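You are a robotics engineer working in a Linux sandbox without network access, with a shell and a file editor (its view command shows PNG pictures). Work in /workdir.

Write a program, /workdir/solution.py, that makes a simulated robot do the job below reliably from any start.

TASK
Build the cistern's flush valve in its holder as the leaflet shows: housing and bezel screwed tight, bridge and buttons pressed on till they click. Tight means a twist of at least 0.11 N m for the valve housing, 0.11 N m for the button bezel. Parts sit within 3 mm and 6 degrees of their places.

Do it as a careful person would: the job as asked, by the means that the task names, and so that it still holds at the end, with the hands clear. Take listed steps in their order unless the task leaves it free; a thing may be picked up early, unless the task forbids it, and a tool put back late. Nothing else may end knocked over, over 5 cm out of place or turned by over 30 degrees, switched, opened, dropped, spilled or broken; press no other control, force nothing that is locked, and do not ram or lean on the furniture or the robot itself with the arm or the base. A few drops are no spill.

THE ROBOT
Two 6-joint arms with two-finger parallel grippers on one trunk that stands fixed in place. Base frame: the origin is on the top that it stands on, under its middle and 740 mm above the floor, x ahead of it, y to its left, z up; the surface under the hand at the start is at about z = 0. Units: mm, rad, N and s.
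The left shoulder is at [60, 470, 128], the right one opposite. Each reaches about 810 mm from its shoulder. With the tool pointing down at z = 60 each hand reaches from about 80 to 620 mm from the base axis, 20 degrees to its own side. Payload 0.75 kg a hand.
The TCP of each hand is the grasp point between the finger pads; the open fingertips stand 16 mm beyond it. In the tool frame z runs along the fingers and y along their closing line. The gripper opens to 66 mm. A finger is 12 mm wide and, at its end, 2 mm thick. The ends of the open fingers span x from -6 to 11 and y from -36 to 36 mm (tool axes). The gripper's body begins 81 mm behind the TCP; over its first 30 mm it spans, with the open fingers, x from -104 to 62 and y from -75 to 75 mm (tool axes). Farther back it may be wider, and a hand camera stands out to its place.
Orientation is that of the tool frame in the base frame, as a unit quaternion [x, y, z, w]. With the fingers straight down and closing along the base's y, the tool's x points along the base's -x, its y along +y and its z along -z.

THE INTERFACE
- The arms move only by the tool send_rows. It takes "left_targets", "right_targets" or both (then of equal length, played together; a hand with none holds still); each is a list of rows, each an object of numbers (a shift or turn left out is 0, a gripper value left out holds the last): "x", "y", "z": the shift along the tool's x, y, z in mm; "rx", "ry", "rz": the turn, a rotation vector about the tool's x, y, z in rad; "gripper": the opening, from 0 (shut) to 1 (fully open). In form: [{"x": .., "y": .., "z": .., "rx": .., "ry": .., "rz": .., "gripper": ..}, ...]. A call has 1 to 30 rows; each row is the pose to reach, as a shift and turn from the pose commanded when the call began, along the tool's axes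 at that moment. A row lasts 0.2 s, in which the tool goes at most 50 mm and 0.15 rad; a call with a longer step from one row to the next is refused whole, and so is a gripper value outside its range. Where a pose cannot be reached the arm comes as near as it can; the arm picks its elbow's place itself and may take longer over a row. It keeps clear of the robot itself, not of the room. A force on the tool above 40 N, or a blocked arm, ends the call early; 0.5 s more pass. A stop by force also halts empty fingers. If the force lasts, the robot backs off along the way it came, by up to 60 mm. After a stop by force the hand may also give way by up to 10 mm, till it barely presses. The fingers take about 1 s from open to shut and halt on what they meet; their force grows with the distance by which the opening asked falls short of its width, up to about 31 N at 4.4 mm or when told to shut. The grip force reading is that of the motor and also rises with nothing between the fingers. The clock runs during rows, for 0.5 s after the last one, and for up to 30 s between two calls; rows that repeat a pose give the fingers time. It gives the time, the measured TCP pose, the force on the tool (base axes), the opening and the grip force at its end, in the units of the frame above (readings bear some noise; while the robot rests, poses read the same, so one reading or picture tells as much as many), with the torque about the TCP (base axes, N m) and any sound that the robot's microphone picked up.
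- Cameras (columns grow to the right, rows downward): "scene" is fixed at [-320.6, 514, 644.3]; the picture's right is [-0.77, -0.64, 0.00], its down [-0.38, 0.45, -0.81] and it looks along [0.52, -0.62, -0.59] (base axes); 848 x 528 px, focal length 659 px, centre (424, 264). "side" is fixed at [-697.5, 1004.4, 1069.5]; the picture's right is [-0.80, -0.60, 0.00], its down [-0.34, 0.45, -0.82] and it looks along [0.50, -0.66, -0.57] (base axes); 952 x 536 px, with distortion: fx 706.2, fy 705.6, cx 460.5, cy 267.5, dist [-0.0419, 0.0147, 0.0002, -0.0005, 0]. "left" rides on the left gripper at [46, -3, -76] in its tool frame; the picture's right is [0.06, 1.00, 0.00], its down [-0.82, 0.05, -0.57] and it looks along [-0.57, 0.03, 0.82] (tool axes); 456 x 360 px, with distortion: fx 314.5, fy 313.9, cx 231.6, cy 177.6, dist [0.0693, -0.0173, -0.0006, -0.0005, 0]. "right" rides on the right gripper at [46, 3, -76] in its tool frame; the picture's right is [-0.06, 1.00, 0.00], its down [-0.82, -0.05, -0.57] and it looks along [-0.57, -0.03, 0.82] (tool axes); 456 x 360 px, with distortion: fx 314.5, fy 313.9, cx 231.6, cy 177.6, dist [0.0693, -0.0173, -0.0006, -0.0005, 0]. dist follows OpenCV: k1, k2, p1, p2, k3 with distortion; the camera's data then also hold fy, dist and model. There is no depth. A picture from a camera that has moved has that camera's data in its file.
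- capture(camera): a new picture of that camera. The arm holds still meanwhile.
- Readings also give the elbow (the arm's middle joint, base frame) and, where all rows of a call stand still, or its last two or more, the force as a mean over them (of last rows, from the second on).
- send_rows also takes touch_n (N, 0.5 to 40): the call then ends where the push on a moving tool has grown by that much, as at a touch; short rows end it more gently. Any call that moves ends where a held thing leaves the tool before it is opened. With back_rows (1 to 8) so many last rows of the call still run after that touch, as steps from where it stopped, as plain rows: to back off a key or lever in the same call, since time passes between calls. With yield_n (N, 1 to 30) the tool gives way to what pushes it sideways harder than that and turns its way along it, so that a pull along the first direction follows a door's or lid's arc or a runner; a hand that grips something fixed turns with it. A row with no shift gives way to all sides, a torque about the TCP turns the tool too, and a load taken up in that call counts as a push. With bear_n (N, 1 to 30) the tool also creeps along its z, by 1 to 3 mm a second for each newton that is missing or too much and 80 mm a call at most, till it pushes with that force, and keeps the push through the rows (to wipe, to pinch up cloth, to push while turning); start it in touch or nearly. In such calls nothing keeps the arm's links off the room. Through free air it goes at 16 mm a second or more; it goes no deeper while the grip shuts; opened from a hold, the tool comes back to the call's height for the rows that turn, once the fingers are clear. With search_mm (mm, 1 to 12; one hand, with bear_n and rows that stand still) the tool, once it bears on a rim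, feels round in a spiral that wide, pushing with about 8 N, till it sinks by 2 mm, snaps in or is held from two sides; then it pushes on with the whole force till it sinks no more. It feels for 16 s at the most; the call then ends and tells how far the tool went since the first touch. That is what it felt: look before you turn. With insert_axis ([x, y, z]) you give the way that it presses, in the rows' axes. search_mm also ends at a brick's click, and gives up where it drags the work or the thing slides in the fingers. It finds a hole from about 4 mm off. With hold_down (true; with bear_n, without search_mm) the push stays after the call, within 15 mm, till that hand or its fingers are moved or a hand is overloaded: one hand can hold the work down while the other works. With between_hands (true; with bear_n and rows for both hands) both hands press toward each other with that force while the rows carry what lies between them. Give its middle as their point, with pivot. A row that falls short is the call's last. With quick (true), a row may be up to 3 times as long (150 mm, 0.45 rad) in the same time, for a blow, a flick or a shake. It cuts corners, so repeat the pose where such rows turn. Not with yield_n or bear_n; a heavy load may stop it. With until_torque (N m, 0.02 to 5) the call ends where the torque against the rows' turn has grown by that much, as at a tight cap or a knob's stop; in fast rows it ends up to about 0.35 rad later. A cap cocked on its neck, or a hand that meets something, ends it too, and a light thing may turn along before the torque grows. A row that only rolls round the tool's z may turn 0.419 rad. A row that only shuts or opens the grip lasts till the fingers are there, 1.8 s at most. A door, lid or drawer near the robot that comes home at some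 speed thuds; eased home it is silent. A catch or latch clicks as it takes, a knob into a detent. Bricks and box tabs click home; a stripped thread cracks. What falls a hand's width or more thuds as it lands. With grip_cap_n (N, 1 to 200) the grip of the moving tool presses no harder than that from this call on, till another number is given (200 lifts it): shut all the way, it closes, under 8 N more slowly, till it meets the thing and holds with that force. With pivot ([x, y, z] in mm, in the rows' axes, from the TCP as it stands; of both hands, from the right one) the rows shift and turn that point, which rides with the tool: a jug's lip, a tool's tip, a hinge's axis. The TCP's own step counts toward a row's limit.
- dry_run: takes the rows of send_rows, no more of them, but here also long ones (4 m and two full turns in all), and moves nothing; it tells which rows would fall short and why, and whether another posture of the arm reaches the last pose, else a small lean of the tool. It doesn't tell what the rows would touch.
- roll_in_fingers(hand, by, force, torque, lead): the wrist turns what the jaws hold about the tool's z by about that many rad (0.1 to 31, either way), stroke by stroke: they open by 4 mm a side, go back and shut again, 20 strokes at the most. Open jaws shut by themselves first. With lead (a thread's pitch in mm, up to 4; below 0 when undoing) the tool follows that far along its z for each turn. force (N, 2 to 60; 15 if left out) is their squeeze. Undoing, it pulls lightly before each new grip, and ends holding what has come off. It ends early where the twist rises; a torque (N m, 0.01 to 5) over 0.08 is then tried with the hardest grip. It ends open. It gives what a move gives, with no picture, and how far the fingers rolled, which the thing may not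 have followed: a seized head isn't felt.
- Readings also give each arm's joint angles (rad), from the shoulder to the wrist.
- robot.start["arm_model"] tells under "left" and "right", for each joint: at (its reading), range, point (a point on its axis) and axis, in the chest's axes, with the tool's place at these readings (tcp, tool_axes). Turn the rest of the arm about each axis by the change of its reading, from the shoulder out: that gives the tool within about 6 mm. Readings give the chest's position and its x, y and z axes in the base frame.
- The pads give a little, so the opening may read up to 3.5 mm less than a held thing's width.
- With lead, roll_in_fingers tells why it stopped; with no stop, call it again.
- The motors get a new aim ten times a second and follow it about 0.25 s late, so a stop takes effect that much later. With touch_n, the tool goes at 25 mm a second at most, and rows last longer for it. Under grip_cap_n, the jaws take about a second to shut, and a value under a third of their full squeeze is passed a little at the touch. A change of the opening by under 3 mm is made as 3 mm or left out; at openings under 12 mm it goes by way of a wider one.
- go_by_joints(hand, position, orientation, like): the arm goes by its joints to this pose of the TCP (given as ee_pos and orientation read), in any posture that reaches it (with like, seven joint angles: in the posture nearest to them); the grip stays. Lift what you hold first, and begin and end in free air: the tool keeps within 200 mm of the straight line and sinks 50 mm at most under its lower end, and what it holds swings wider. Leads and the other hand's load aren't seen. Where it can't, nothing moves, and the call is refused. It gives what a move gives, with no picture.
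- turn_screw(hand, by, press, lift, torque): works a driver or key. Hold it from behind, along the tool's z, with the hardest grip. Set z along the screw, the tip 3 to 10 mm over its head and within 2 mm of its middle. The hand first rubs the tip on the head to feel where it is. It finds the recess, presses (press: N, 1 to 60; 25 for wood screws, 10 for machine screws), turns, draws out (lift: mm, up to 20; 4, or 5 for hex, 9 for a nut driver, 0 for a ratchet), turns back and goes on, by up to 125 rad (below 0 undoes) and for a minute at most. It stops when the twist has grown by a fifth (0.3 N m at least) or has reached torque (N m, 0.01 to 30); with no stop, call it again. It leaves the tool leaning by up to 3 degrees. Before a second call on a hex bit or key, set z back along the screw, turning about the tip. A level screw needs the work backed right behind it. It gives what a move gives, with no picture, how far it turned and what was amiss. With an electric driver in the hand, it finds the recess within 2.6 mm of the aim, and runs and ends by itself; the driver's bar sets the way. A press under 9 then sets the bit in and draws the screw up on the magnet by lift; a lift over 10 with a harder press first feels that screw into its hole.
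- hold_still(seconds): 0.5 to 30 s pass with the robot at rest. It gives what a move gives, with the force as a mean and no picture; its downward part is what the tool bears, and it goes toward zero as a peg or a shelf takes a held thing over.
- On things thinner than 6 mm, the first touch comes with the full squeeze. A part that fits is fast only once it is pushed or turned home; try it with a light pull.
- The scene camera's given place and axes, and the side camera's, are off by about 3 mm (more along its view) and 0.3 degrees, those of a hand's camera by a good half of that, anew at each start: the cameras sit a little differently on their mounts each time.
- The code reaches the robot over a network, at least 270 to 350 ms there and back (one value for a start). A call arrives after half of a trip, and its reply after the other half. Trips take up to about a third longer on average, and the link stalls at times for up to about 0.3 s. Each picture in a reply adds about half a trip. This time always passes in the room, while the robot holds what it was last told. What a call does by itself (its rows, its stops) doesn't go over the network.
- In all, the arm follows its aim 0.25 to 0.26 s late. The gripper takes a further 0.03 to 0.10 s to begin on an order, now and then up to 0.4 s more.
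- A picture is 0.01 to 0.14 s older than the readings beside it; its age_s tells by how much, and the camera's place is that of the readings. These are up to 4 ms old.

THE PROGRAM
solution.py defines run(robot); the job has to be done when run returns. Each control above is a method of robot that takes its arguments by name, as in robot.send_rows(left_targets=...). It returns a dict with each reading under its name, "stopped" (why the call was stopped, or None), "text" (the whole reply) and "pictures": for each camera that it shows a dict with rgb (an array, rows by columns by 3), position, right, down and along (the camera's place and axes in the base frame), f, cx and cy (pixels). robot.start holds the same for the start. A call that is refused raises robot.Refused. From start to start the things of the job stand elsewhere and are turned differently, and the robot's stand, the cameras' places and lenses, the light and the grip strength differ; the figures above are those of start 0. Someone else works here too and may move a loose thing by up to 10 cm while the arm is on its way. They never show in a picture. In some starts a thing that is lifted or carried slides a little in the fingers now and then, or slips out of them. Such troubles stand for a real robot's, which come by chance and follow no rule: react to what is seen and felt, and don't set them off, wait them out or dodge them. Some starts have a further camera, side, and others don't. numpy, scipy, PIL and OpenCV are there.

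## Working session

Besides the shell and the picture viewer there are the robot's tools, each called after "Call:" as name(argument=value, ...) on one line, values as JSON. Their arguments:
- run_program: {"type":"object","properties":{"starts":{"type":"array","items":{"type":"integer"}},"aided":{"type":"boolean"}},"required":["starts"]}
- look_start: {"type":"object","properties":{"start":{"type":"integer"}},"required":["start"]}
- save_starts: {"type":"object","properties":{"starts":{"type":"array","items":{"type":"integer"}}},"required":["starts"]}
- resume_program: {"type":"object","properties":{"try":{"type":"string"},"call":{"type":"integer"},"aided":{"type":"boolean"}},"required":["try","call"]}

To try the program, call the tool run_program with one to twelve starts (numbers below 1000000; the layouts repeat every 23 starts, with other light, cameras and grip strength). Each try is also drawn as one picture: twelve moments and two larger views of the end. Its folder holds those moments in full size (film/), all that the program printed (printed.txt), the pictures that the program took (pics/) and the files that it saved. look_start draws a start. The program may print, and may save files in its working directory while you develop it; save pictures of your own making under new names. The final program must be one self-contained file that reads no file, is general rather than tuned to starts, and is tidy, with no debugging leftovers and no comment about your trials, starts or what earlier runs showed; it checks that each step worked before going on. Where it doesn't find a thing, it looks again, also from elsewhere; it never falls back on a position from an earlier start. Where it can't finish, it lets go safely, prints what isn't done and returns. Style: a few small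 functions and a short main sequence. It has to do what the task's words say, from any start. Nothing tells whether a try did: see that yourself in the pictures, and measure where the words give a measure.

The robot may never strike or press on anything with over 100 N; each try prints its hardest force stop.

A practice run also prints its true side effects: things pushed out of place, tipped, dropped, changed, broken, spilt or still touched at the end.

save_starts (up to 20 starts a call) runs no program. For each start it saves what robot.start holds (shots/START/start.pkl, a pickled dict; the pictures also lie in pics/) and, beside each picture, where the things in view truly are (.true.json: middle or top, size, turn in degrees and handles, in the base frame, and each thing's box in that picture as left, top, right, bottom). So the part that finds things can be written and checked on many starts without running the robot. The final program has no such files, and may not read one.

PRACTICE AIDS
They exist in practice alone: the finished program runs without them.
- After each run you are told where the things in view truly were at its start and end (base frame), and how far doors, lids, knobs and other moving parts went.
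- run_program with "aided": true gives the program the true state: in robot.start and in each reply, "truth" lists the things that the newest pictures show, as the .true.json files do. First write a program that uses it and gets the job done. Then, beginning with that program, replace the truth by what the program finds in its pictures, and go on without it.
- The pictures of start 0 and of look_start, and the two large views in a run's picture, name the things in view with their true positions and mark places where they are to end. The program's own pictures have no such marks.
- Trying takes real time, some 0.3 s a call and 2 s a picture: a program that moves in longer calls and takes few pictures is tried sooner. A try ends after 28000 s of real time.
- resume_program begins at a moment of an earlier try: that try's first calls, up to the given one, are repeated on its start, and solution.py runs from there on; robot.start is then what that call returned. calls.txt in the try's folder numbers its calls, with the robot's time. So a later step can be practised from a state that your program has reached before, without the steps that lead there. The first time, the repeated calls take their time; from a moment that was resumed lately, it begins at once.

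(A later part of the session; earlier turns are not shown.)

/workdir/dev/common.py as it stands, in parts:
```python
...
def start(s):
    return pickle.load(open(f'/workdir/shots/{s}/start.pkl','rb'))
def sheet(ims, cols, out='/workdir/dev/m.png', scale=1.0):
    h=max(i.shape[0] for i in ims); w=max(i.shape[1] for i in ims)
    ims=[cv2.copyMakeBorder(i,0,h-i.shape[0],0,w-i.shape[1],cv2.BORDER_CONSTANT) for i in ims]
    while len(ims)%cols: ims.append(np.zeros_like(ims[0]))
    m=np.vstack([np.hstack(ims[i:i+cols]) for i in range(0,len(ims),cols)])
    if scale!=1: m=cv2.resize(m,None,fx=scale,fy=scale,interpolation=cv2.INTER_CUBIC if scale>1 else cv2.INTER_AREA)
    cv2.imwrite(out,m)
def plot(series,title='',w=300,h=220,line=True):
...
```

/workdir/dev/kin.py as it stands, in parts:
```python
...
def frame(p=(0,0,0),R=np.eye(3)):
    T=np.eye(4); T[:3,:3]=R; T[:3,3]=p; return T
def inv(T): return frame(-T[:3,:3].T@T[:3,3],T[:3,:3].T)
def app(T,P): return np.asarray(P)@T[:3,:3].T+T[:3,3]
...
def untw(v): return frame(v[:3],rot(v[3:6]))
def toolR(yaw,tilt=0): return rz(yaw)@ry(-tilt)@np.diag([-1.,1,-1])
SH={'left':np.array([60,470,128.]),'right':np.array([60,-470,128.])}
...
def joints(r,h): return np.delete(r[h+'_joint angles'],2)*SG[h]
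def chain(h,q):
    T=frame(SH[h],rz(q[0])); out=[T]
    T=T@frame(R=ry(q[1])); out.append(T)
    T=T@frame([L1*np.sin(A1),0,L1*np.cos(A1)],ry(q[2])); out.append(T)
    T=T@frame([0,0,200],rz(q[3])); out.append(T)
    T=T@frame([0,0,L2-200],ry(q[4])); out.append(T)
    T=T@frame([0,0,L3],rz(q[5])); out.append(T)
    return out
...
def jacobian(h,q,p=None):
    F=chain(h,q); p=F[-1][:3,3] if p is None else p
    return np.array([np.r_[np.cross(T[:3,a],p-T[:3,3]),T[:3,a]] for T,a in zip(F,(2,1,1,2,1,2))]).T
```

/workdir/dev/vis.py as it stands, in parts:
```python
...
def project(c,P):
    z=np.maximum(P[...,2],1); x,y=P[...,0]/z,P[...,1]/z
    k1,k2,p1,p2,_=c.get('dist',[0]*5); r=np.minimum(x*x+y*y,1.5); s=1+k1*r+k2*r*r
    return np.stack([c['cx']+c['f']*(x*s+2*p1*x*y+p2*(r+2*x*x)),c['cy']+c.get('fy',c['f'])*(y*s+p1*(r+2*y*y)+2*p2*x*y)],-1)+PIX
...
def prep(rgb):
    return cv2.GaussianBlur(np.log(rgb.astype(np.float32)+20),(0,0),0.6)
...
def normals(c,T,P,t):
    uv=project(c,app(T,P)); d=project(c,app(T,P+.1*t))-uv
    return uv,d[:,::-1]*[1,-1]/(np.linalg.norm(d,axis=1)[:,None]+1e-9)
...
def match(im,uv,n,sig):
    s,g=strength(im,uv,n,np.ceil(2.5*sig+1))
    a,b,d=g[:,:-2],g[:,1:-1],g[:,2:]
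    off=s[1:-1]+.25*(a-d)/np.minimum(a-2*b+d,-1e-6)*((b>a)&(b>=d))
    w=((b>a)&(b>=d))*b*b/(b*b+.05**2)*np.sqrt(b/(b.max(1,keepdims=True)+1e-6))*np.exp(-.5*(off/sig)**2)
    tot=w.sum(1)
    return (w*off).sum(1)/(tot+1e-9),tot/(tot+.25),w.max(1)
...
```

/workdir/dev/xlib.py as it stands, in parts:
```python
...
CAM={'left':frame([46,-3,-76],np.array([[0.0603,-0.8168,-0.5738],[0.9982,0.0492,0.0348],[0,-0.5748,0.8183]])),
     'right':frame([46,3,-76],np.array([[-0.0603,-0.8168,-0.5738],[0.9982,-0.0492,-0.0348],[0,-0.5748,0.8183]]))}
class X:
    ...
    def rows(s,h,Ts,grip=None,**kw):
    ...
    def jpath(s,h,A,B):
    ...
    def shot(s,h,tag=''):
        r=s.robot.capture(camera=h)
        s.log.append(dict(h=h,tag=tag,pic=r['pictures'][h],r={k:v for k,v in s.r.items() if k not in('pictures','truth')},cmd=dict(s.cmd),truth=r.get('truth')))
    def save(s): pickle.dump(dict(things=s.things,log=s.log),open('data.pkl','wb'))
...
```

```bash
cd /workdir/dev && export OMP_NUM_THREADS=1 && cat ../runs/006_start0/solution.py && cut -c1-220 ../runs/006_start0/log.txt | head -70; sed -n 1,60p ../runs/005_start0/solution.py
```

```text
import sys; sys.path.insert(0,'/workdir/dev')
from xlib import *
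def run(robot):
    sys.stdout=open('log.txt','w',buffering=1)
    x=X(robot); rec=[]
    for h in SH:
        T=x.cmd[h].copy(); T[:3,3]+=[-40,np.sign(SH[h][1])*40,10]
        x.rows(h,x.jpath(h,x.cmd[h],T)); x.park(h)
    h='left'
    def tau(r):
        q=ik(h,read(r,h)); return jacobian(h,q,chain(h,q)[4][:3,3]).T@np.r_[np.array(r[h+'_ft_force'])/1000,r[h+'_moment']]
    def send(tag,rows,**kw):
        r=x.r=robot.send_rows(left_targets=rows,**kw); rec.append((tag,read(r,h),joints(r,h),tau(r),r[h+'_ft_force'],r[h+'_moment']))
        return r
    def show(tag,r):
        print(tag,r['time_s'],r[h+'_ee_pos'],np.degrees(joints(r,h)),r[h+'_ft_force'],r[h+'_moment'],tau(r),{k:v for k,v in r.items() if k not in robot.start and 'allow' not in k},r['stopped'])
    x.go(h,frame([90,-35,200],toolR(-1.51,0)),0)
    send('',[{'y':6}])
    for i in range(25): send('y1',[{'y':.2}])
    for i in range(25): send('y3',[{'y':.2}]*4)
    send('',[{'rz':.05}])
    for i in range(20): send('r1',[{'rz':.002}])
    for i in range(20): send('r3',[{'rz':.002}]*4)
    send('',[{'z':20}])
    for i in range(25): send('z1',[{'z':.3}])
    x.cmd[h]=read(x.r,h); x.rows(h,x.jpath(h,x.cmd[h],frame([172,-30,160],toolR(-1.35,0)))); x.rows(h,x.jpath(h,x.cmd[h],frame([172,-30,70],toolR(-1.35,0))))
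    show('above',x.r)
    for i in range(16): show('down',send('d',[{'z':5}]*3))
    for i in range(16): show('up',send('u',[{'z':-5}]*3))
    show('touch',send('',[{'z':3*i+3} for i in range(20)],touch_n=3))
    show('still',send('',[{}]*3))
    show('bear',send('',[{}]*10,bear_n=10))
    show('still',send('',[{}]*3))
    show('bear25',send('',[{}]*20,bear_n=25))
    show('still',send('',[{}]*3))
    for i in range(8): show('up',send('u',[{'z':-10}]*3))
    show('search',send('',[{}]*3,bear_n=12,search_mm=3))
    pickle.dump(rec,open('rec.pkl','wb'))
OFF [ -2.25   1.34 -12.7    0.    -0.02   0.  ] None []
above 164.0 [173.8, -31.9, 82.7] [-77.12  34.09  67.61  -0.17  77.41   0.52] [0.2, -0.7, 4.1] [0.22, -0.07, -0.01] [ 0.01 -1.78 -1.05  0.12  0.2   0.01] {} None
down 165.4 [173.7, -31.2, 76.1] [-77.12  34.32  68.58  -0.17  76.32   0.52] [0.8, -3.6, 3.5] [0.29, -0.05, -0.02] [-0.03 -0.97 -1.    0.11  0.27  0.02] {'left_mean force': [0.18, -2.21, 4.07], 'right_mean force': [7.41, 
down 166.9 [173.8, -31.5, 72.8] [-77.12  34.38  68.93  -0.17  75.69   0.52] [1.0, -1.9, 4.4] [0.28, -0.05, -0.03] [ 0.25 -1.69 -1.17  0.12  0.26  0.03] {'left_mean force': [0.54, -1.91, 4.39], 'right_mean force': [7.42, 
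down 168.3 [173.7, -31.4, 68.2] [-77.12  34.72  69.39  -0.17  74.89   0.52] [0.9, -1.6, 4.1] [0.32, -0.05, -0.02] [ 0.25 -1.55 -1.02  0.12  0.3   0.02] {'left_mean force': [0.25, -1.55, 4.31], 'right_mean force': [7.47, 
down 169.7 [173.9, -31.9, 62.8] [-77.12  35.12  69.79  -0.17  74.08   0.52] [-0.5, -1.6, 4.4] [0.29, -0.02, -0.03] [-0.46 -1.78 -1.11  0.09  0.28  0.03] {'left_mean force': [0.6, -1.49, 4.22], 'right_mean force': [7.2, 1
down 171.2 [173.8, -31.6, 58.0] [-77.12  35.18  70.47  -0.17  73.22   0.52] [0.4, -1.7, 4.8] [0.28, -0.04, -0.03] [-0.02 -1.96 -1.26  0.11  0.26  0.03] {'left_mean force': [0.62, -1.38, 4.46], 'right_mean force': [7.32, 
down 172.6 [173.6, -31.4, 52.6] [-77.12  35.58  70.87  -0.17  72.48   0.52] [0.5, 0.0, 3.9] [0.3, -0.06, 0.0] [ 0.25 -1.7  -0.85  0.12  0.28  0.  ] {'left_mean force': [0.23, -0.59, 4.06], 'right_mean force': [7.72, 0.95
down 174.0 [173.9, -32.0, 47.5] [-77.12  35.98  71.22  -0.17  71.79   0.52] [1.2, -0.8, 4.4] [0.29, -0.03, -0.03] [ 0.48 -1.85 -1.08  0.1   0.28  0.03] {'left_mean force': [0.54, -1.6, 4.47], 'right_mean force': [7.08, 1
down 175.4 [173.9, -32.6, 43.0] [-77.12  36.38  71.28  -0.17  71.28   0.52] [1.0, -1.3, 5.4] [0.21, 0.02, -0.04] [ 0.31 -2.38 -1.47  0.04  0.21  0.04] {'left_mean force': [0.79, -1.62, 5.71], 'right_mean force': [7.35, 0
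down 176.9 [173.9, -32.6, 43.0] [-77.12  36.33  71.39  -0.17  71.1    0.52] [1.3, -4.2, 16.4] [0.52, 0.05, -0.01] [ 0.16 -7.36 -4.57  0.07  0.52  0.01] {'left_mean force': [1.41, -4.4, 15.44], 'right_mean force': [7.31, 
down 178.3 [173.9, -32.5, 43.0] [-77.12  36.1   71.91  -0.17  70.59   0.52] [0.8, 2.4, 20.0] [0.65, 0.06, -0.05] [ 0.62 -9.8  -4.86  0.1   0.65  0.05] {'left_mean force': [-0.15, 1.29, 20.86], 'right_mean force': [7.68, 
down 179.7 [173.9, -32.5, 43.0] [-77.12  36.1   71.91  -0.17  70.59   0.52] [-1.2, 8.9, 25.3] [0.51, 0.01, 0.0] [  0.41 -13.43  -5.89   0.1    0.5    0.  ] {'left_mean force': [-1.45, 7.87, 25.27], 'right_mean force': [7
down 181.1 [173.9, -32.5, 43.1] [-77.12  35.92  72.19  -0.17  70.19   0.52] [-1.9, 8.3, 31.8] [0.9, 0.08, -0.05] [ -0.05 -16.27  -7.37   0.13   0.9    0.05] {'left_mean force': [-1.88, 8.14, 32.2], 'right_mean force': [7
down 182.4 [172.4, -32.6, 43.4] [-77.29  35.7   72.48  -0.29  69.9    0.29] [-2.3, 5.1, -0.4] [-0.29, 0.03, 0.06] [-0.51 -0.7   0.35 -0.11 -0.28 -0.06] {'left_mean force': [-2.27, 12.16, 37.8], 'right_mean force': [6.96,
down 183.9 [172.5, -33.9, 43.3] [-77.29  35.7   72.48  -0.29  69.61   0.29] [-1.1, 0.8, 3.0] [0.21, 0.11, 0.04] [-0.42 -1.41 -0.53 -0.07  0.23 -0.04] {'left_mean force': [-0.22, -0.25, 2.93], 'right_mean force': [0.97, 0
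down 185.3 [172.6, -34.2, 43.2] [-77.29  35.7   72.48  -0.29  69.5    0.29] [-1.8, 5.8, 9.4] [0.26, 0.1, 0.02] [-0.23 -5.2  -1.84 -0.04  0.28 -0.02] {'left_mean force': [-1.2, 5.93, 9.09], 'right_mean force': [1.27, 0.01
down 186.7 [172.6, -34.2, 43.2] [-77.29  35.7   72.48  -0.29  69.5    0.29] [-1.5, 6.4, 18.6] [0.35, 0.07, 0.04] [ 0.01 -9.86 -4.33 -0.    0.36 -0.04] {'left_mean force': [-1.78, 5.55, 17.96], 'right_mean force': [0.87, 
up 188.1 [172.6, -34.2, 43.2] [-77.29  35.7   72.48  -0.29  69.5    0.29] [-0.3, -2.8, 13.5] [0.53, 0.02, 0.04] [-0.42 -6.03 -3.57  0.08  0.52 -0.04] {'left_mean force': [0.09, -2.47, 13.79], 'right_mean force': [0.98, 0
up 189.5 [172.6, -34.2, 43.2] [-77.29  35.7   72.48  -0.29  69.5    0.29] [-0.7, 3.6, 6.0] [0.09, 0.01, 0.01] [ 0.06 -3.38 -1.27  0.01  0.09 -0.01] {'left_mean force': [-1.05, 2.12, 6.81], 'right_mean force': [0.91, 0.06
up 191.0 [172.4, -32.4, 43.4] [-77.18  35.7   72.48  -0.29  70.02   0.29] [-1.1, 5.1, -2.5] [-0.19, 0.03, 0.04] [ 0.07  0.49  1.02 -0.08 -0.18 -0.04] {'left_mean force': [-1.38, 5.96, -0.87], 'right_mean force': [1.06, 0
up 192.4 [172.2, -31.0, 43.8] [-77.29  35.7   72.42  -0.29  70.59   0.29] [-1.8, 7.2, -3.1] [-0.32, -0.01, 0.06] [-0.03  0.41  1.26 -0.08 -0.31 -0.06] {'left_mean force': [-1.69, 7.69, -2.58], 'right_mean force': [0.83, 
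up 193.8 [172.4, -30.6, 46.6] [-77.29  35.7   71.79  -0.29  71.39   0.29] [-1.0, 5.5, -3.4] [-0.29, -0.02, 0.02] [ 0.14  0.78  1.19 -0.05 -0.29 -0.02] {'left_mean force': [-1.61, 4.52, -4.48], 'right_mean force': [0.95, 
up 195.3 [171.7, -29.2, 47.1] [-77.29  35.7   71.68  -0.29  72.02   0.29] [-0.7, 1.2, -5.8] [-0.29, 0.0, 0.04] [-0.17  2.52  1.5  -0.07 -0.28 -0.04] {'left_mean force': [-0.6, 1.06, -6.11], 'right_mean force': [0.96, 0.3
up 196.7 [171.7, -29.0, 50.4] [-77.29  35.7   71.1   -0.29  72.99   0.29] [-0.2, -2.1, -6.3] [-0.27, 0.0, 0.04] [-0.3   3.2   1.37 -0.07 -0.26 -0.04] {'left_mean force': [0.68, -1.78, -6.83], 'right_mean force': [0.99, -
up 198.1 [171.8, -29.6, 55.8] [-77.29  35.41  70.47  -0.29  73.8    0.29] [0.5, -0.2, -5.7] [-0.25, 0.02, 0.04] [ 0.27  2.71  1.38 -0.08 -0.24 -0.04] {'left_mean force': [0.54, -1.88, -7.06], 'right_mean force': [0.88, 0
up 199.5 [171.5, -28.8, 60.0] [-77.29  35.12  70.3   -0.29  74.43   0.29] [0.6, -2.7, -6.4] [-0.3, 0.04, 0.02] [ 0.02  3.35  1.35 -0.11 -0.28 -0.02] {'left_mean force': [0.03, -2.53, -6.93], 'right_mean force': [1.24, 0.
up 200.9 [171.5, -28.6, 64.2] [-77.29  34.78  70.02  -0.29  75.     0.29] [-0.3, -1.8, -7.3] [-0.26, 0.03, 0.04] [-0.31  3.71  1.74 -0.09 -0.25 -0.04] {'left_mean force': [0.17, -2.04, -6.77], 'right_mean force': [1.13, 
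up 202.4 [172.0, -28.8, 70.6] [-77.18  34.61  69.1   -0.29  76.09   0.29] [0.6, -2.6, -6.4] [-0.29, 0.01, 0.02] [ 0.03  3.37  1.39 -0.08 -0.28 -0.02] {'left_mean force': [0.64, -2.51, -6.73], 'right_mean force': [1.04, 0
up 203.8 [172.0, -29.5, 76.1] [-77.18  34.32  68.41  -0.29  77.01   0.29] [0.1, -2.1, -6.3] [-0.27, 0.01, 0.04] [-0.15  3.26  1.44 -0.08 -0.26 -0.04] {'left_mean force': [0.53, -2.27, -6.5], 'right_mean force': [0.81, 0.
up 205.2 [172.2, -29.4, 81.5] [-77.18  33.98  67.78  -0.29  77.92   0.29] [-0.4, -1.9, -6.7] [-0.31, 0.02, 0.03] [-0.38  3.4   1.56 -0.09 -0.3  -0.03] {'left_mean force': [0.44, -2.22, -6.35], 'right_mean force': [0.58, 
up 206.7 [171.9, -29.1, 85.8] [-77.18  33.8   67.49  -0.29  78.38   0.29] [0.5, -4.0, -6.0] [-0.29, 0.05, 0.01] [-0.19  3.42  1.26 -0.11 -0.27 -0.01] {'left_mean force': [0.55, -3.65, -6.24], 'right_mean force': [0.94, 0
up 208.1 [171.9, -29.1, 90.9] [-77.18  33.58  66.81  -0.29  79.41   0.29] [-0.1, -2.9, -5.4] [-0.26, 0.02, 0.04] [-0.34  2.96  1.19 -0.08 -0.25 -0.04] {'left_mean force': [0.35, -2.5, -6.39], 'right_mean force': [1.14, 0
up 209.5 [171.9, -28.4, 95.8] [-77.18  33.17  66.58  -0.29  79.93   0.29] [0.2, -1.3, -6.7] [-0.29, 0.02, 0.06] [ 0.01  3.36  1.64 -0.09 -0.28 -0.06] {'left_mean force': [0.6, -2.49, -6.48], 'right_mean force': [0.8, 0.2
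touch 210.9 [172.0, -30.6, 95.3] [-77.18  33.17  66.69  -0.4   79.18   0.29] [2.4, -10.2, 3.0] [0.27, -0.05, 0.02] [ 0.07  0.47 -1.17  0.1   0.25 -0.02] {'stops so far': '1, the hardest at 48 N', 'stopped in row 3 (left 
still 212.3 [172.6, -30.9, 91.6] [-77.18  33.17  67.38  -0.29  78.09   0.29] [3.0, -13.9, 1.8] [0.28, 0.07, 0.0] [-0.08  1.69 -1.03 -0.01  0.29 -0.  ] {'left_mean force': [2.95, -12.71, 1.39], 'right_mean force': [1.13, 
bear 215.1 [173.4, -33.7, 60.6] [-77.18  34.49  71.28  -0.29  71.79   0.29] [0.5, 0.8, 3.3] [0.25, 0.09, 0.03] [ 0.37 -1.5  -0.63 -0.04  0.26 -0.03] {'left_mean force': [0.81, -5.0, 3.17], 'right_mean force': [0.9, 0.32,
still 216.5 [173.4, -33.7, 60.1] [-77.18  34.49  71.28  -0.29  71.79   0.29] [0.1, 0.1, 3.3] [0.29, 0.05, 0.05] [ 0.11 -1.39 -0.65  0.    0.29 -0.05] {'left_mean force': [-0.37, 1.22, 3.48], 'right_mean force': [0.7, 0.1
bear25 221.4 [173.9, -35.1, 43.4] [-77.18  35.52  72.99  -0.29  68.53   0.29] [-2.3, 9.6, 26.0] [0.64, 0.16, 0.03] [ -0.03 -13.66  -5.8   -0.02   0.66  -0.03] {'left_mean force': [-1.46, 6.39, 22.94], 'right_mean force':
still 222.8 [173.9, -35.1, 43.4] [-77.18  35.52  72.99  -0.29  68.53   0.29] [-2.9, 10.2, 25.6] [0.76, 0.13, -0.01] [ -0.3  -13.43  -5.51   0.04   0.77   0.01] {'left_mean force': [-1.95, 8.6, 26.53], 'right_mean force':
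up 224.2 [173.8, -35.1, 43.4] [-77.18  35.52  72.99  -0.29  68.53   0.29] [-1.0, 3.5, 14.8] [0.48, 0.02, -0.01] [-0.11 -7.45 -3.39  0.09  0.47  0.01] {'left_mean force': [-1.03, 3.31, 15.41], 'right_mean force': [1.05, 0
up 225.6 [173.0, -33.1, 43.5] [-77.18  35.52  72.88  -0.29  69.21   0.29] [-3.8, 11.9, 0.4] [-0.3, -0.06, 0.0] [-0.54 -1.94  0.76 -0.01 -0.31  0.  ] {'left_mean force': [-2.58, 11.02, 0.46], 'right_mean force': [0.6, 0.2
up 227.0 [172.7, -30.7, 46.2] [-77.18  35.52  72.42  -0.29  70.7    0.29] [-2.4, 8.5, -3.7] [-0.27, -0.07, -0.01] [-0.24  0.56  1.59  0.01 -0.28  0.01] {'left_mean force': [-1.89, 8.45, -2.23], 'right_mean force': [0.85,
up 228.5 [172.1, -28.7, 48.7] [-77.18  35.52  71.79  -0.29  72.08   0.29] [0.1, -0.1, -5.3] [-0.24, -0.04, -0.02] [ 0.02  2.47  1.26 -0.01 -0.24  0.02] {'left_mean force': [-0.21, 1.57, -5.62], 'right_mean force': [0.82,
up 229.9 [172.3, -29.3, 57.0] [-77.18  35.18  70.59  -0.29  73.68   0.29] [1.4, -4.6, -6.4] [-0.2, -0.05, 0.04] [ 0.22  3.67  1.25 -0.01 -0.21 -0.04] {'left_mean force': [0.56, -2.56, -6.55], 'right_mean force': [1.04, 0
up 231.3 [172.3, -29.6, 65.6] [-77.18  34.78  69.61  -0.29  75.17   0.29] [0.7, -2.2, -6.4] [-0.25, -0.06, -0.01] [ 0.09  3.33  1.43  0.01 -0.26  0.01] {'left_mean force': [0.22, -2.36, -6.21], 'right_mean force': [0.95,
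up 232.8 [172.0, -28.7, 75.5] [-77.18  34.09  68.93  -0.29  76.6    0.29] [0.2, -2.0, -7.2] [-0.27, -0.05, 0.05] [-0.08  3.69  1.69 -0.02 -0.27 -0.05] {'left_mean force': [0.29, -2.43, -6.26], 'right_mean force': [1.01, 
up 234.2 [172.0, -28.3, 85.7] [-77.18  33.58  67.9   -0.29  78.21   0.29] [0.2, -2.3, -6.8] [-0.29, -0.04, 0.03] [-0.13  3.53  1.57 -0.03 -0.29 -0.03] {'left_mean force': [0.09, -2.57, -6.42], 'right_mean force': [1.04, 
search 255.4 [176.8, -28.7, 43.5] [-76.38  34.32  75.11  -1.2   67.49   1.6 ] [-8.4, 14.1, 13.3] [-0.1, 0.2, 0.05] [-2.38 -8.51 -2.25 -0.22 -0.05 -0.06] {'left_mean force': [-1.74, -2.71, 9.77], 'right_mean force': [0.91
import sys; sys.path.insert(0,'/workdir/dev')
from xlib import *
def run(robot):
    x=X(robot); rec=[]
    for h in SH:
        T=x.cmd[h].copy(); T[:3,3]+=[-40,np.sign(SH[h][1])*40,10]
        x.rows(h,x.jpath(h,x.cmd[h],T)); x.park(h)
    for h in SH:
        sg=np.sign(SH[h][1])
        x.go(h,frame([140,0,200],toolR(-sg*1.4,0.1))); q0=ik(h,x.cmd[h])
        for d in np.r_[np.arange(0,2.5,.25),np.arange(2.5,-2.5,-.25),np.arange(-2.5,1.5,.25)]:
            q=q0+np.radians(d)*np.array([.5,1,-1,.7,.7,.7]); r=x.rows(h,[fk(h,q)])
            r2=robot.hold_still(seconds=1.0) if h=='left' else r
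            rec.append((h,q,ik(h,read(r,h)),ik(h,read(r2,h)),joints(r,h),r[h+'_ft_force'],r[h+'_moment']))
        x.go(h,frame([140,sg*100,300],toolR(-sg*1.57,1.0)))
        for g in (1,.75,.5,.3,.15,0,1):
            x.rows(h,[x.cmd[h]]*3,g); x.shot(h,'grip'); print(g,x.r[h+'_width'],end=';')
        x.park(h)
    x.go('right',frame([150,-120,220],toolR(1.57,0)))
    x.go('left',frame([150,30,200],toolR(-1.57,1.0)))
    for yaw in (1.57,0,-1.2):
        x.go('right',frame([150,-120,220],toolR(yaw,0))); x.shot('left','other')
    x.save(); pickle.dump(rec,open('rec.pkl','wb'))
```

```bash
cd /workdir/dev && export OMP_NUM_THREADS=1 && cat > t1.py <<'E'
from common import *
from kin import *
np.set_printoptions(precision=3,suppress=True,linewidth=200)
def tau(h,q,f,m): return -jacobian(h,q,chain(h,q)[4][:3,3]).T@np.r_[np.array(f)/1000,m]
ims=[]
for run in ('005_start0','005_start5'):
    rec=pickle.load(open(f'../runs/{run}/rec.pkl','rb'))
    for h in SH:
        X=np.array([r[1]-r[2] for r in rec if r[0]==h]); Y=np.array([tau(h,r[2],r[5],r[6]) for r in rec if r[0]==h])
        print(run,h,'K',np.array([np.polyfit(X[:,j],Y[:,j],1)[0] for j in range(6)]),1/np.array([np.polyfit(Y[:,j],X[:,j],1)[0] for j in range(6)]))
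        ims+=[plot([(np.degrees(X[:,j]),Y[:,j])],f'{h} {j}',w=240,h=180) for j in range(6)]
for run in ('004_start0','004_start3'):
    D=pickle.load(open(f'../runs/{run}/data.pkl','rb'))
    for h in SH:
        Y=np.array([tau(h,joints(l['r'],h),l['r'][h+'_ft_force'],l['r'][h+'_moment']) for l in D['log'] if l['h']==h])
        print(run,h,np.percentile(Y,15,axis=0),np.percentile(Y,85,axis=0))
sheet(ims,6)
E
python3 t1.py
```

```text
005_start0 left K [ 36.371 164.598  94.965  17.22   20.131   4.096] [228.117 174.701 142.552  30.544 104.502  15.379]
005_start0 right K [26.594 53.192 47.043  3.223  6.204  1.415] [159.527 288.992 151.501  46.454 167.278  12.847]
005_start5 left K [ 13.311 150.056  85.359  19.555  29.073   2.496] [652.682 158.182 113.491  35.262  64.263  16.553]
005_start5 right K [33.901 52.421 87.445  4.97  22.994  1.856] [202.556 254.105 127.355  45.656  59.574  14.111]
004_start0 left [-0.217 -3.077 -1.35  -0.12  -0.226 -0.042] [0.169 1.572 1.016 0.107 0.255 0.046]
004_start0 right [-0.236 -2.449 -1.309 -0.119 -0.216 -0.04 ] [0.276 1.29  0.996 0.139 0.23  0.065]
004_start3 left [-0.229 -2.163 -1.4   -0.113 -0.297 -0.038] [0.197 1.54  1.183 0.11  0.285 0.05 ]
004_start3 right [-0.157 -2.713 -1.445 -0.111 -0.217 -0.052] [0.316 1.517 1.189 0.119 0.224 0.049]
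```

View /workdir/dev/m.png

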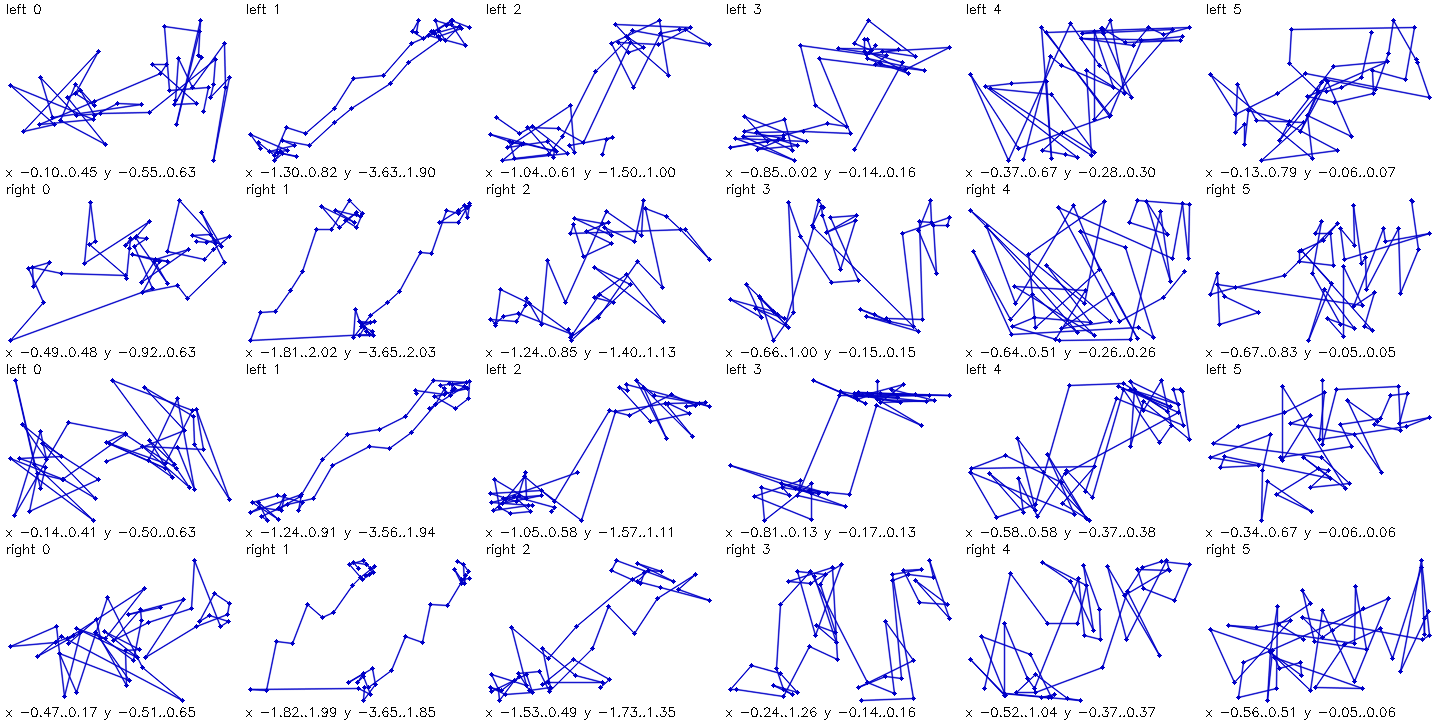

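```bash
cd /workdir/dev && export OMP_NUM_THREADS=1 && cat > fing.py <<'E'
from common import *
from vis import *
from xlib import CAM
np.set_printoptions(precision=2,suppress=True,linewidth=200)
for h in CAM:
    u,_,v=np.linalg.svd(CAM[h][:3,:3]); CAM[h][:3,:3]=u@v
CAM['left'][:3,3]=[47.39,-3.0,-75.93]; CAM['right'][:3,3]=[45.52,2.85,-75.66]
G=[]
for s in (5,0):
    D=pickle.load(open(f'../runs/005_start{s}/data.pkl','rb'))
    for h in SH: G.append((h,[(l['pic'],l['r'][h+'_width']) for l in D['log'] if l['h']==h and l['tag']=='grip' and l['r'][h+'_width']>5]))
for s in range(1,40):
    S=start(s)
    for h in SH: G.append((h,[(S['pictures'][h],S[h+'_width'])]))
def corners(p): return np.array([[p[0],p[1],-50],p[2:5],p[5:8],[p[8],p[9],-30]])
def pts(p,w):
    V=corners(p)+[0,w/2,0]; P=[];T=[]
    for a,b,f in zip(V,V[1:],(np.linspace(.05,.97,25),np.linspace(.2,.8,7),np.linspace(.08,.85,18))):
        P.append(a+f[:,None]*(b-a)); T.append(np.tile((b-a)/np.linalg.norm(b-a),(len(f),1)))
    P,T=np.vstack(P),np.vstack(T); return np.r_[P,P*[1,-1,1]],np.r_[T,T*[1,-1,1]]
p0=np.array([-14,1,-1.5,0,16,8,1.5,16,18,20.]); p=p0.copy(); sp=np.array([5,.3,3,.2,.2,3,1,.2,5,5])
M=np.zeros((len(G),6)); sm=np.array([2,2,2,.003,.003,.003]); IM=[[prep(c['rgb']) for c,w in g[1]] for g in G]
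for sig in (10,10,8,8,6,6,4,4,3,3,2,2,1.5,1.5,1,1,1):
    N=10+6*len(G); H=np.zeros((N,N)); g=np.zeros(N); sc=[]
    for i,(h,L) in enumerate(G):
        for (c,w),im in zip(L,IM[i]):
            f=lambda p,m: project(c,app(inv(CAM[h]@untw(m)),pts(p,w)[0]))
            P,t=pts(p,w); uv,n=normals(c,inv(CAM[h]@untw(M[i])),P,t); e,wt,s=match(im,uv,n,sig)
            ok=(uv>3).all(1)&(uv<[452,356]).all(1); wt=wt*ok/sig**2; sc.append(s[ok].mean())
            J=np.array([((f(p+d[:10],M[i]+d[10:])-uv)*n).sum(1)/1e-4 for d in np.eye(16)*1e-4]).T; ix=np.r_[0:10,10+6*i:16+6*i]
            H[np.ix_(ix,ix)]+=(J*wt[:,None]).T@J; g[ix]+=J.T@(wt*e)
    pr=1/np.r_[sp,np.tile(sm,len(G))]**2
    d=np.linalg.solve(H+np.diag(pr),g-pr*np.r_[p-p0,M.ravel()]); p+=d[:10]; M+=d[10:].reshape(-1,6)
print(corners(p),np.percentile(sc,[5,25,50,75]))
MT=np.array([CAM[h][:3,:3]@m[:3] for (h,_),m in zip(G,M)]); print(MT[:4],np.degrees(M[:4,3:]),MT[0::2].mean(0),MT[1::2].mean(0),MT.std(0),np.degrees(M[:,3:]).std(0))
ims=[]
for i,k in ((0,0),(0,2),(1,3),(2,1),(9,0),(12,0)):
    h,L=G[i]; c,w=L[k]; im=np.clip(c['rgb'][...,::-1]*1.5,0,255).astype(np.uint8).copy()
    for u,v in project(c,app(inv(CAM[h]@untw(M[i])),pts(p,w)[0])): cv2.circle(im,(int(u*16),int(v*16)),16,(0,255,0),-1,cv2.LINE_AA,4)
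    ims.append(im)
sheet(ims,3)
E
python3 fing.py; python3 an2.py | grep -A3 -E "gsign" | head -24
```

```text
[[-25.11   6.49 -50.  ]
 [ -1.48  -0.01  15.88]
 [  8.69   0.16  16.22]
 [ 17.36  22.59 -30.  ]] [0.86 0.92 0.94 0.96]
[[-0.78  2.02 -0.31]
 [ 1.44  0.29 -2.33]
 [-0.78 -1.17 -0.86]
 [ 3.1  -0.81 -3.89]] [[-0.07  0.14 -0.  ]
 [-0.08  0.1   0.08]
 [ 0.05  0.09  0.14]
 [-0.04 -0.04  0.08]] [-1.07  0.11 -0.3 ] [ 1.11 -0.12 -0.57] [1.8  1.02 2.  ] [0.04 0.1  0.09]
+gsign 32.0 [0.19 0.18 0.16 0.05 0.06 0.03] [0.2  0.23 0.34 0.11 0.17 0.09]
[[ 0.13 -0.04  0.18 -0.79  0.54  1.37]
 [-0.08  0.9   0.18  0.12 -0.74  1.16]
 [ 0.   -0.01 -0.03  0.05  0.05  0.01]
--
+gsign 43.0 [0.21 0.19 0.2  0.05 0.09 0.04] [0.39 0.26 0.24 0.16 0.09 0.07]
[[-0.48  0.26  0.14  3.24 -1.5   0.03]
 [-0.68 -0.32 -4.04  0.09 -0.24  0.53]
 [ 0.   -0.    0.01  0.36  0.31  0.01]
--
+gsign 51.0 [0.19 0.17 0.3  0.07 0.09 0.04] [0.32 0.25 0.39 0.2  0.15 0.09]
[[-0.23  0.13 -0.1   1.67 -1.    1.27]
 [ 2.42  0.32 -1.91 -0.02  0.07 -0.34]
 [ 0.   -0.01  0.06  0.14 -0.08 -0.02]
--
+gsign 83.0 [0.65 0.75 0.64 0.38 0.48 0.2 ] [0.56 0.5  0.48 0.09 0.15 0.26]
[[-0.1  -0.06  0.33  0.79  1.35 -2.75]
 [-2.14 -1.32 -3.44 -0.08  0.35 -0.42]
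 [ 0.   -0.01 -0.06 -0.   -0.    0.03]
```

View /workdir/dev/m.png

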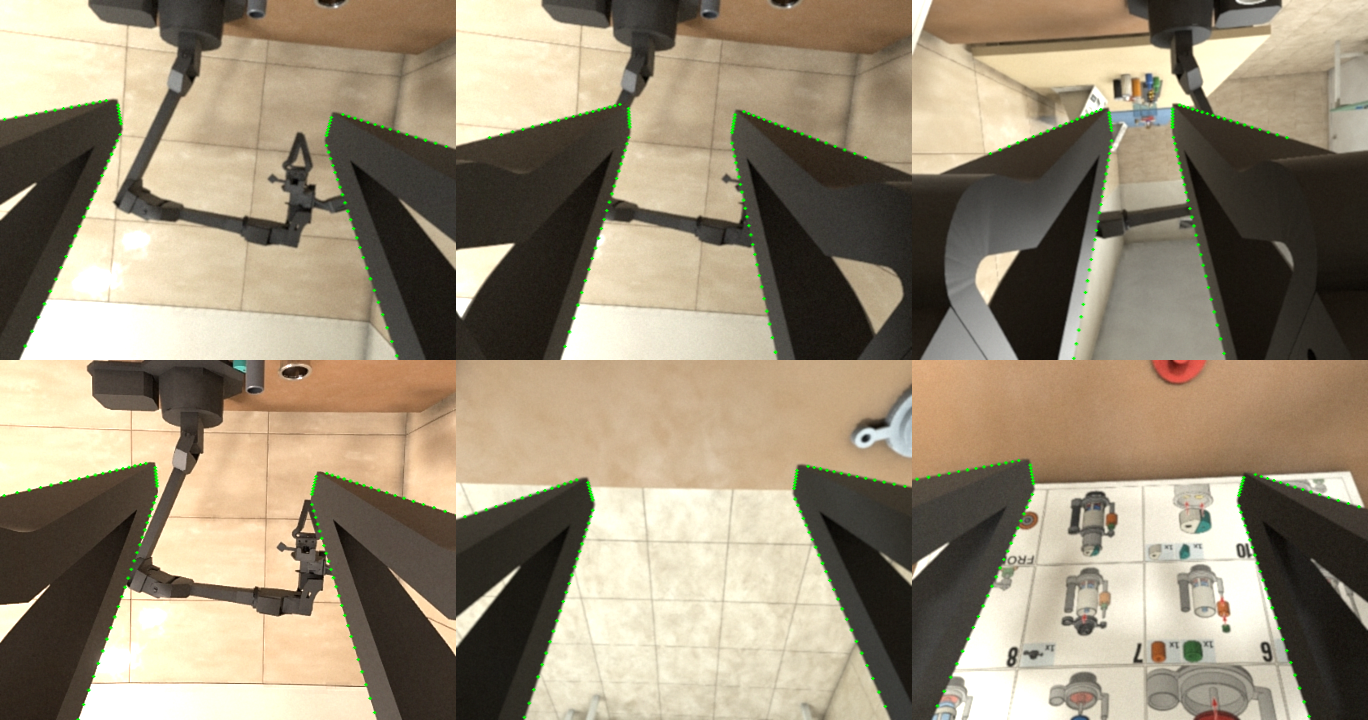

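```bash
cd /workdir/dev && export OMP_NUM_THREADS=1 && cat > t1.py <<'E'
from common import *
from vis import *
D=pickle.load(open('../runs/005_start0/data.pkl','rb')); ims=[]
for l in D['log']:
    if l['tag']!='other': continue
    c=l['pic']; im=cv2.resize((255*(c['rgb'][...,::-1]/255.)**.5).astype(np.uint8),None,fx=2,fy=2,interpolation=cv2.INTER_CUBIC)
    ims.append(im[::-1,::-1][:620,200:720])
sheet(ims,3)
E
python3 t1.py
```

```text
(no output)
```

View /workdir/dev/m.png

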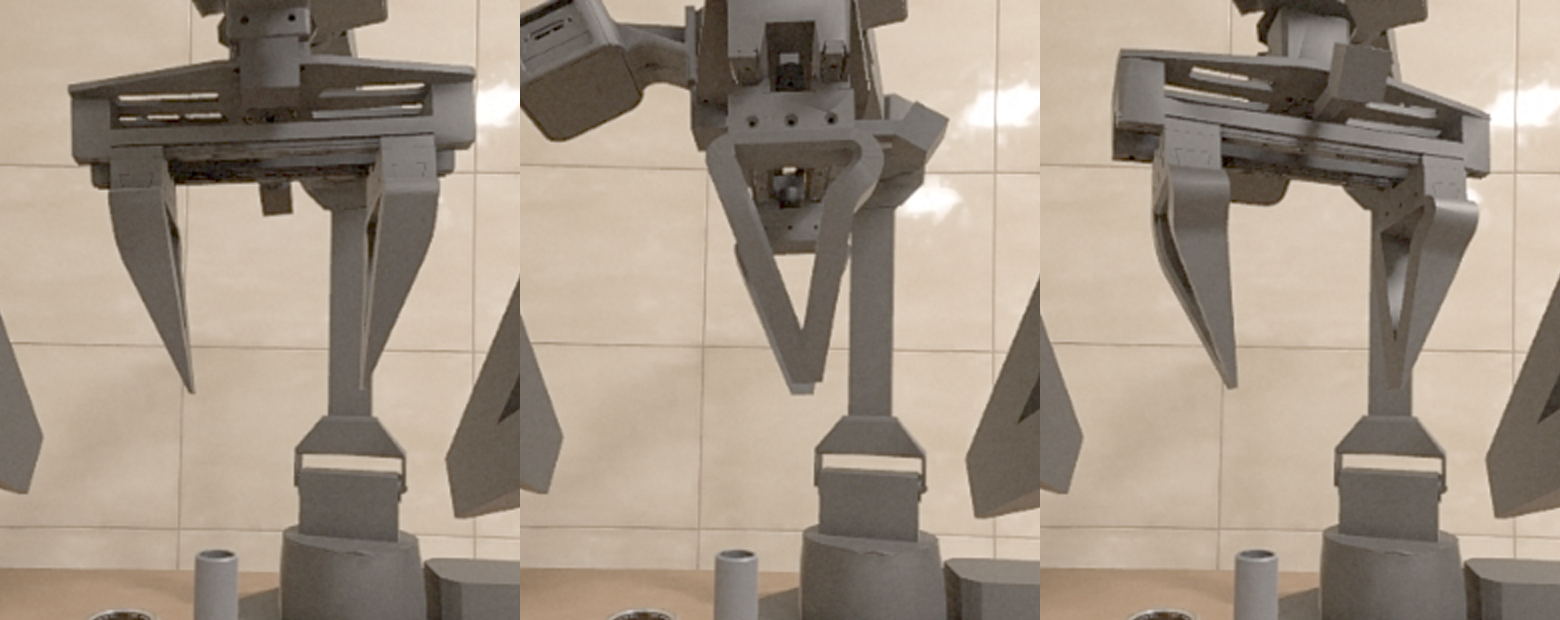

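```bash
cd /workdir && cat > solution.py <<'E'
import sys; sys.path.insert(0,'/workdir/dev')
from xlib import *
def run(robot):
    sys.stdout=open('log.txt','w',buffering=1)
    x=X(robot)
    def polar(h,az,r,z,tilt):
        a=-np.sign(SH[h][1])*np.radians(az)
        return frame([SH[h][0]+r*np.cos(a),SH[h][1]+r*np.sin(a),z],toolR(a,np.radians(tilt)))
    def go(h,T): x.rows(h,x.jpath(h,x.cmd[h],T))
    for h in SH:
        go(h,polar(h,-np.sign(SH[h][1])*np.degrees(joints(x.r,h)[0]),170,290,0)); go(h,polar(h,10,170,280,-12))
    for h in SH:
        for v in [(10,170,280,-12),(40,170,280,-12),(70,170,280,-12),(100,170,280,-12),(100,290,270,-10),(75,300,270,-10),(80,330,250,10),(50,290,270,-10)]:
            go(h,polar(h,*v)); x.shot(h,v)
        go(h,polar(h,40,170,280,-12))
    x.save()
E
```

```text
(no output)
```

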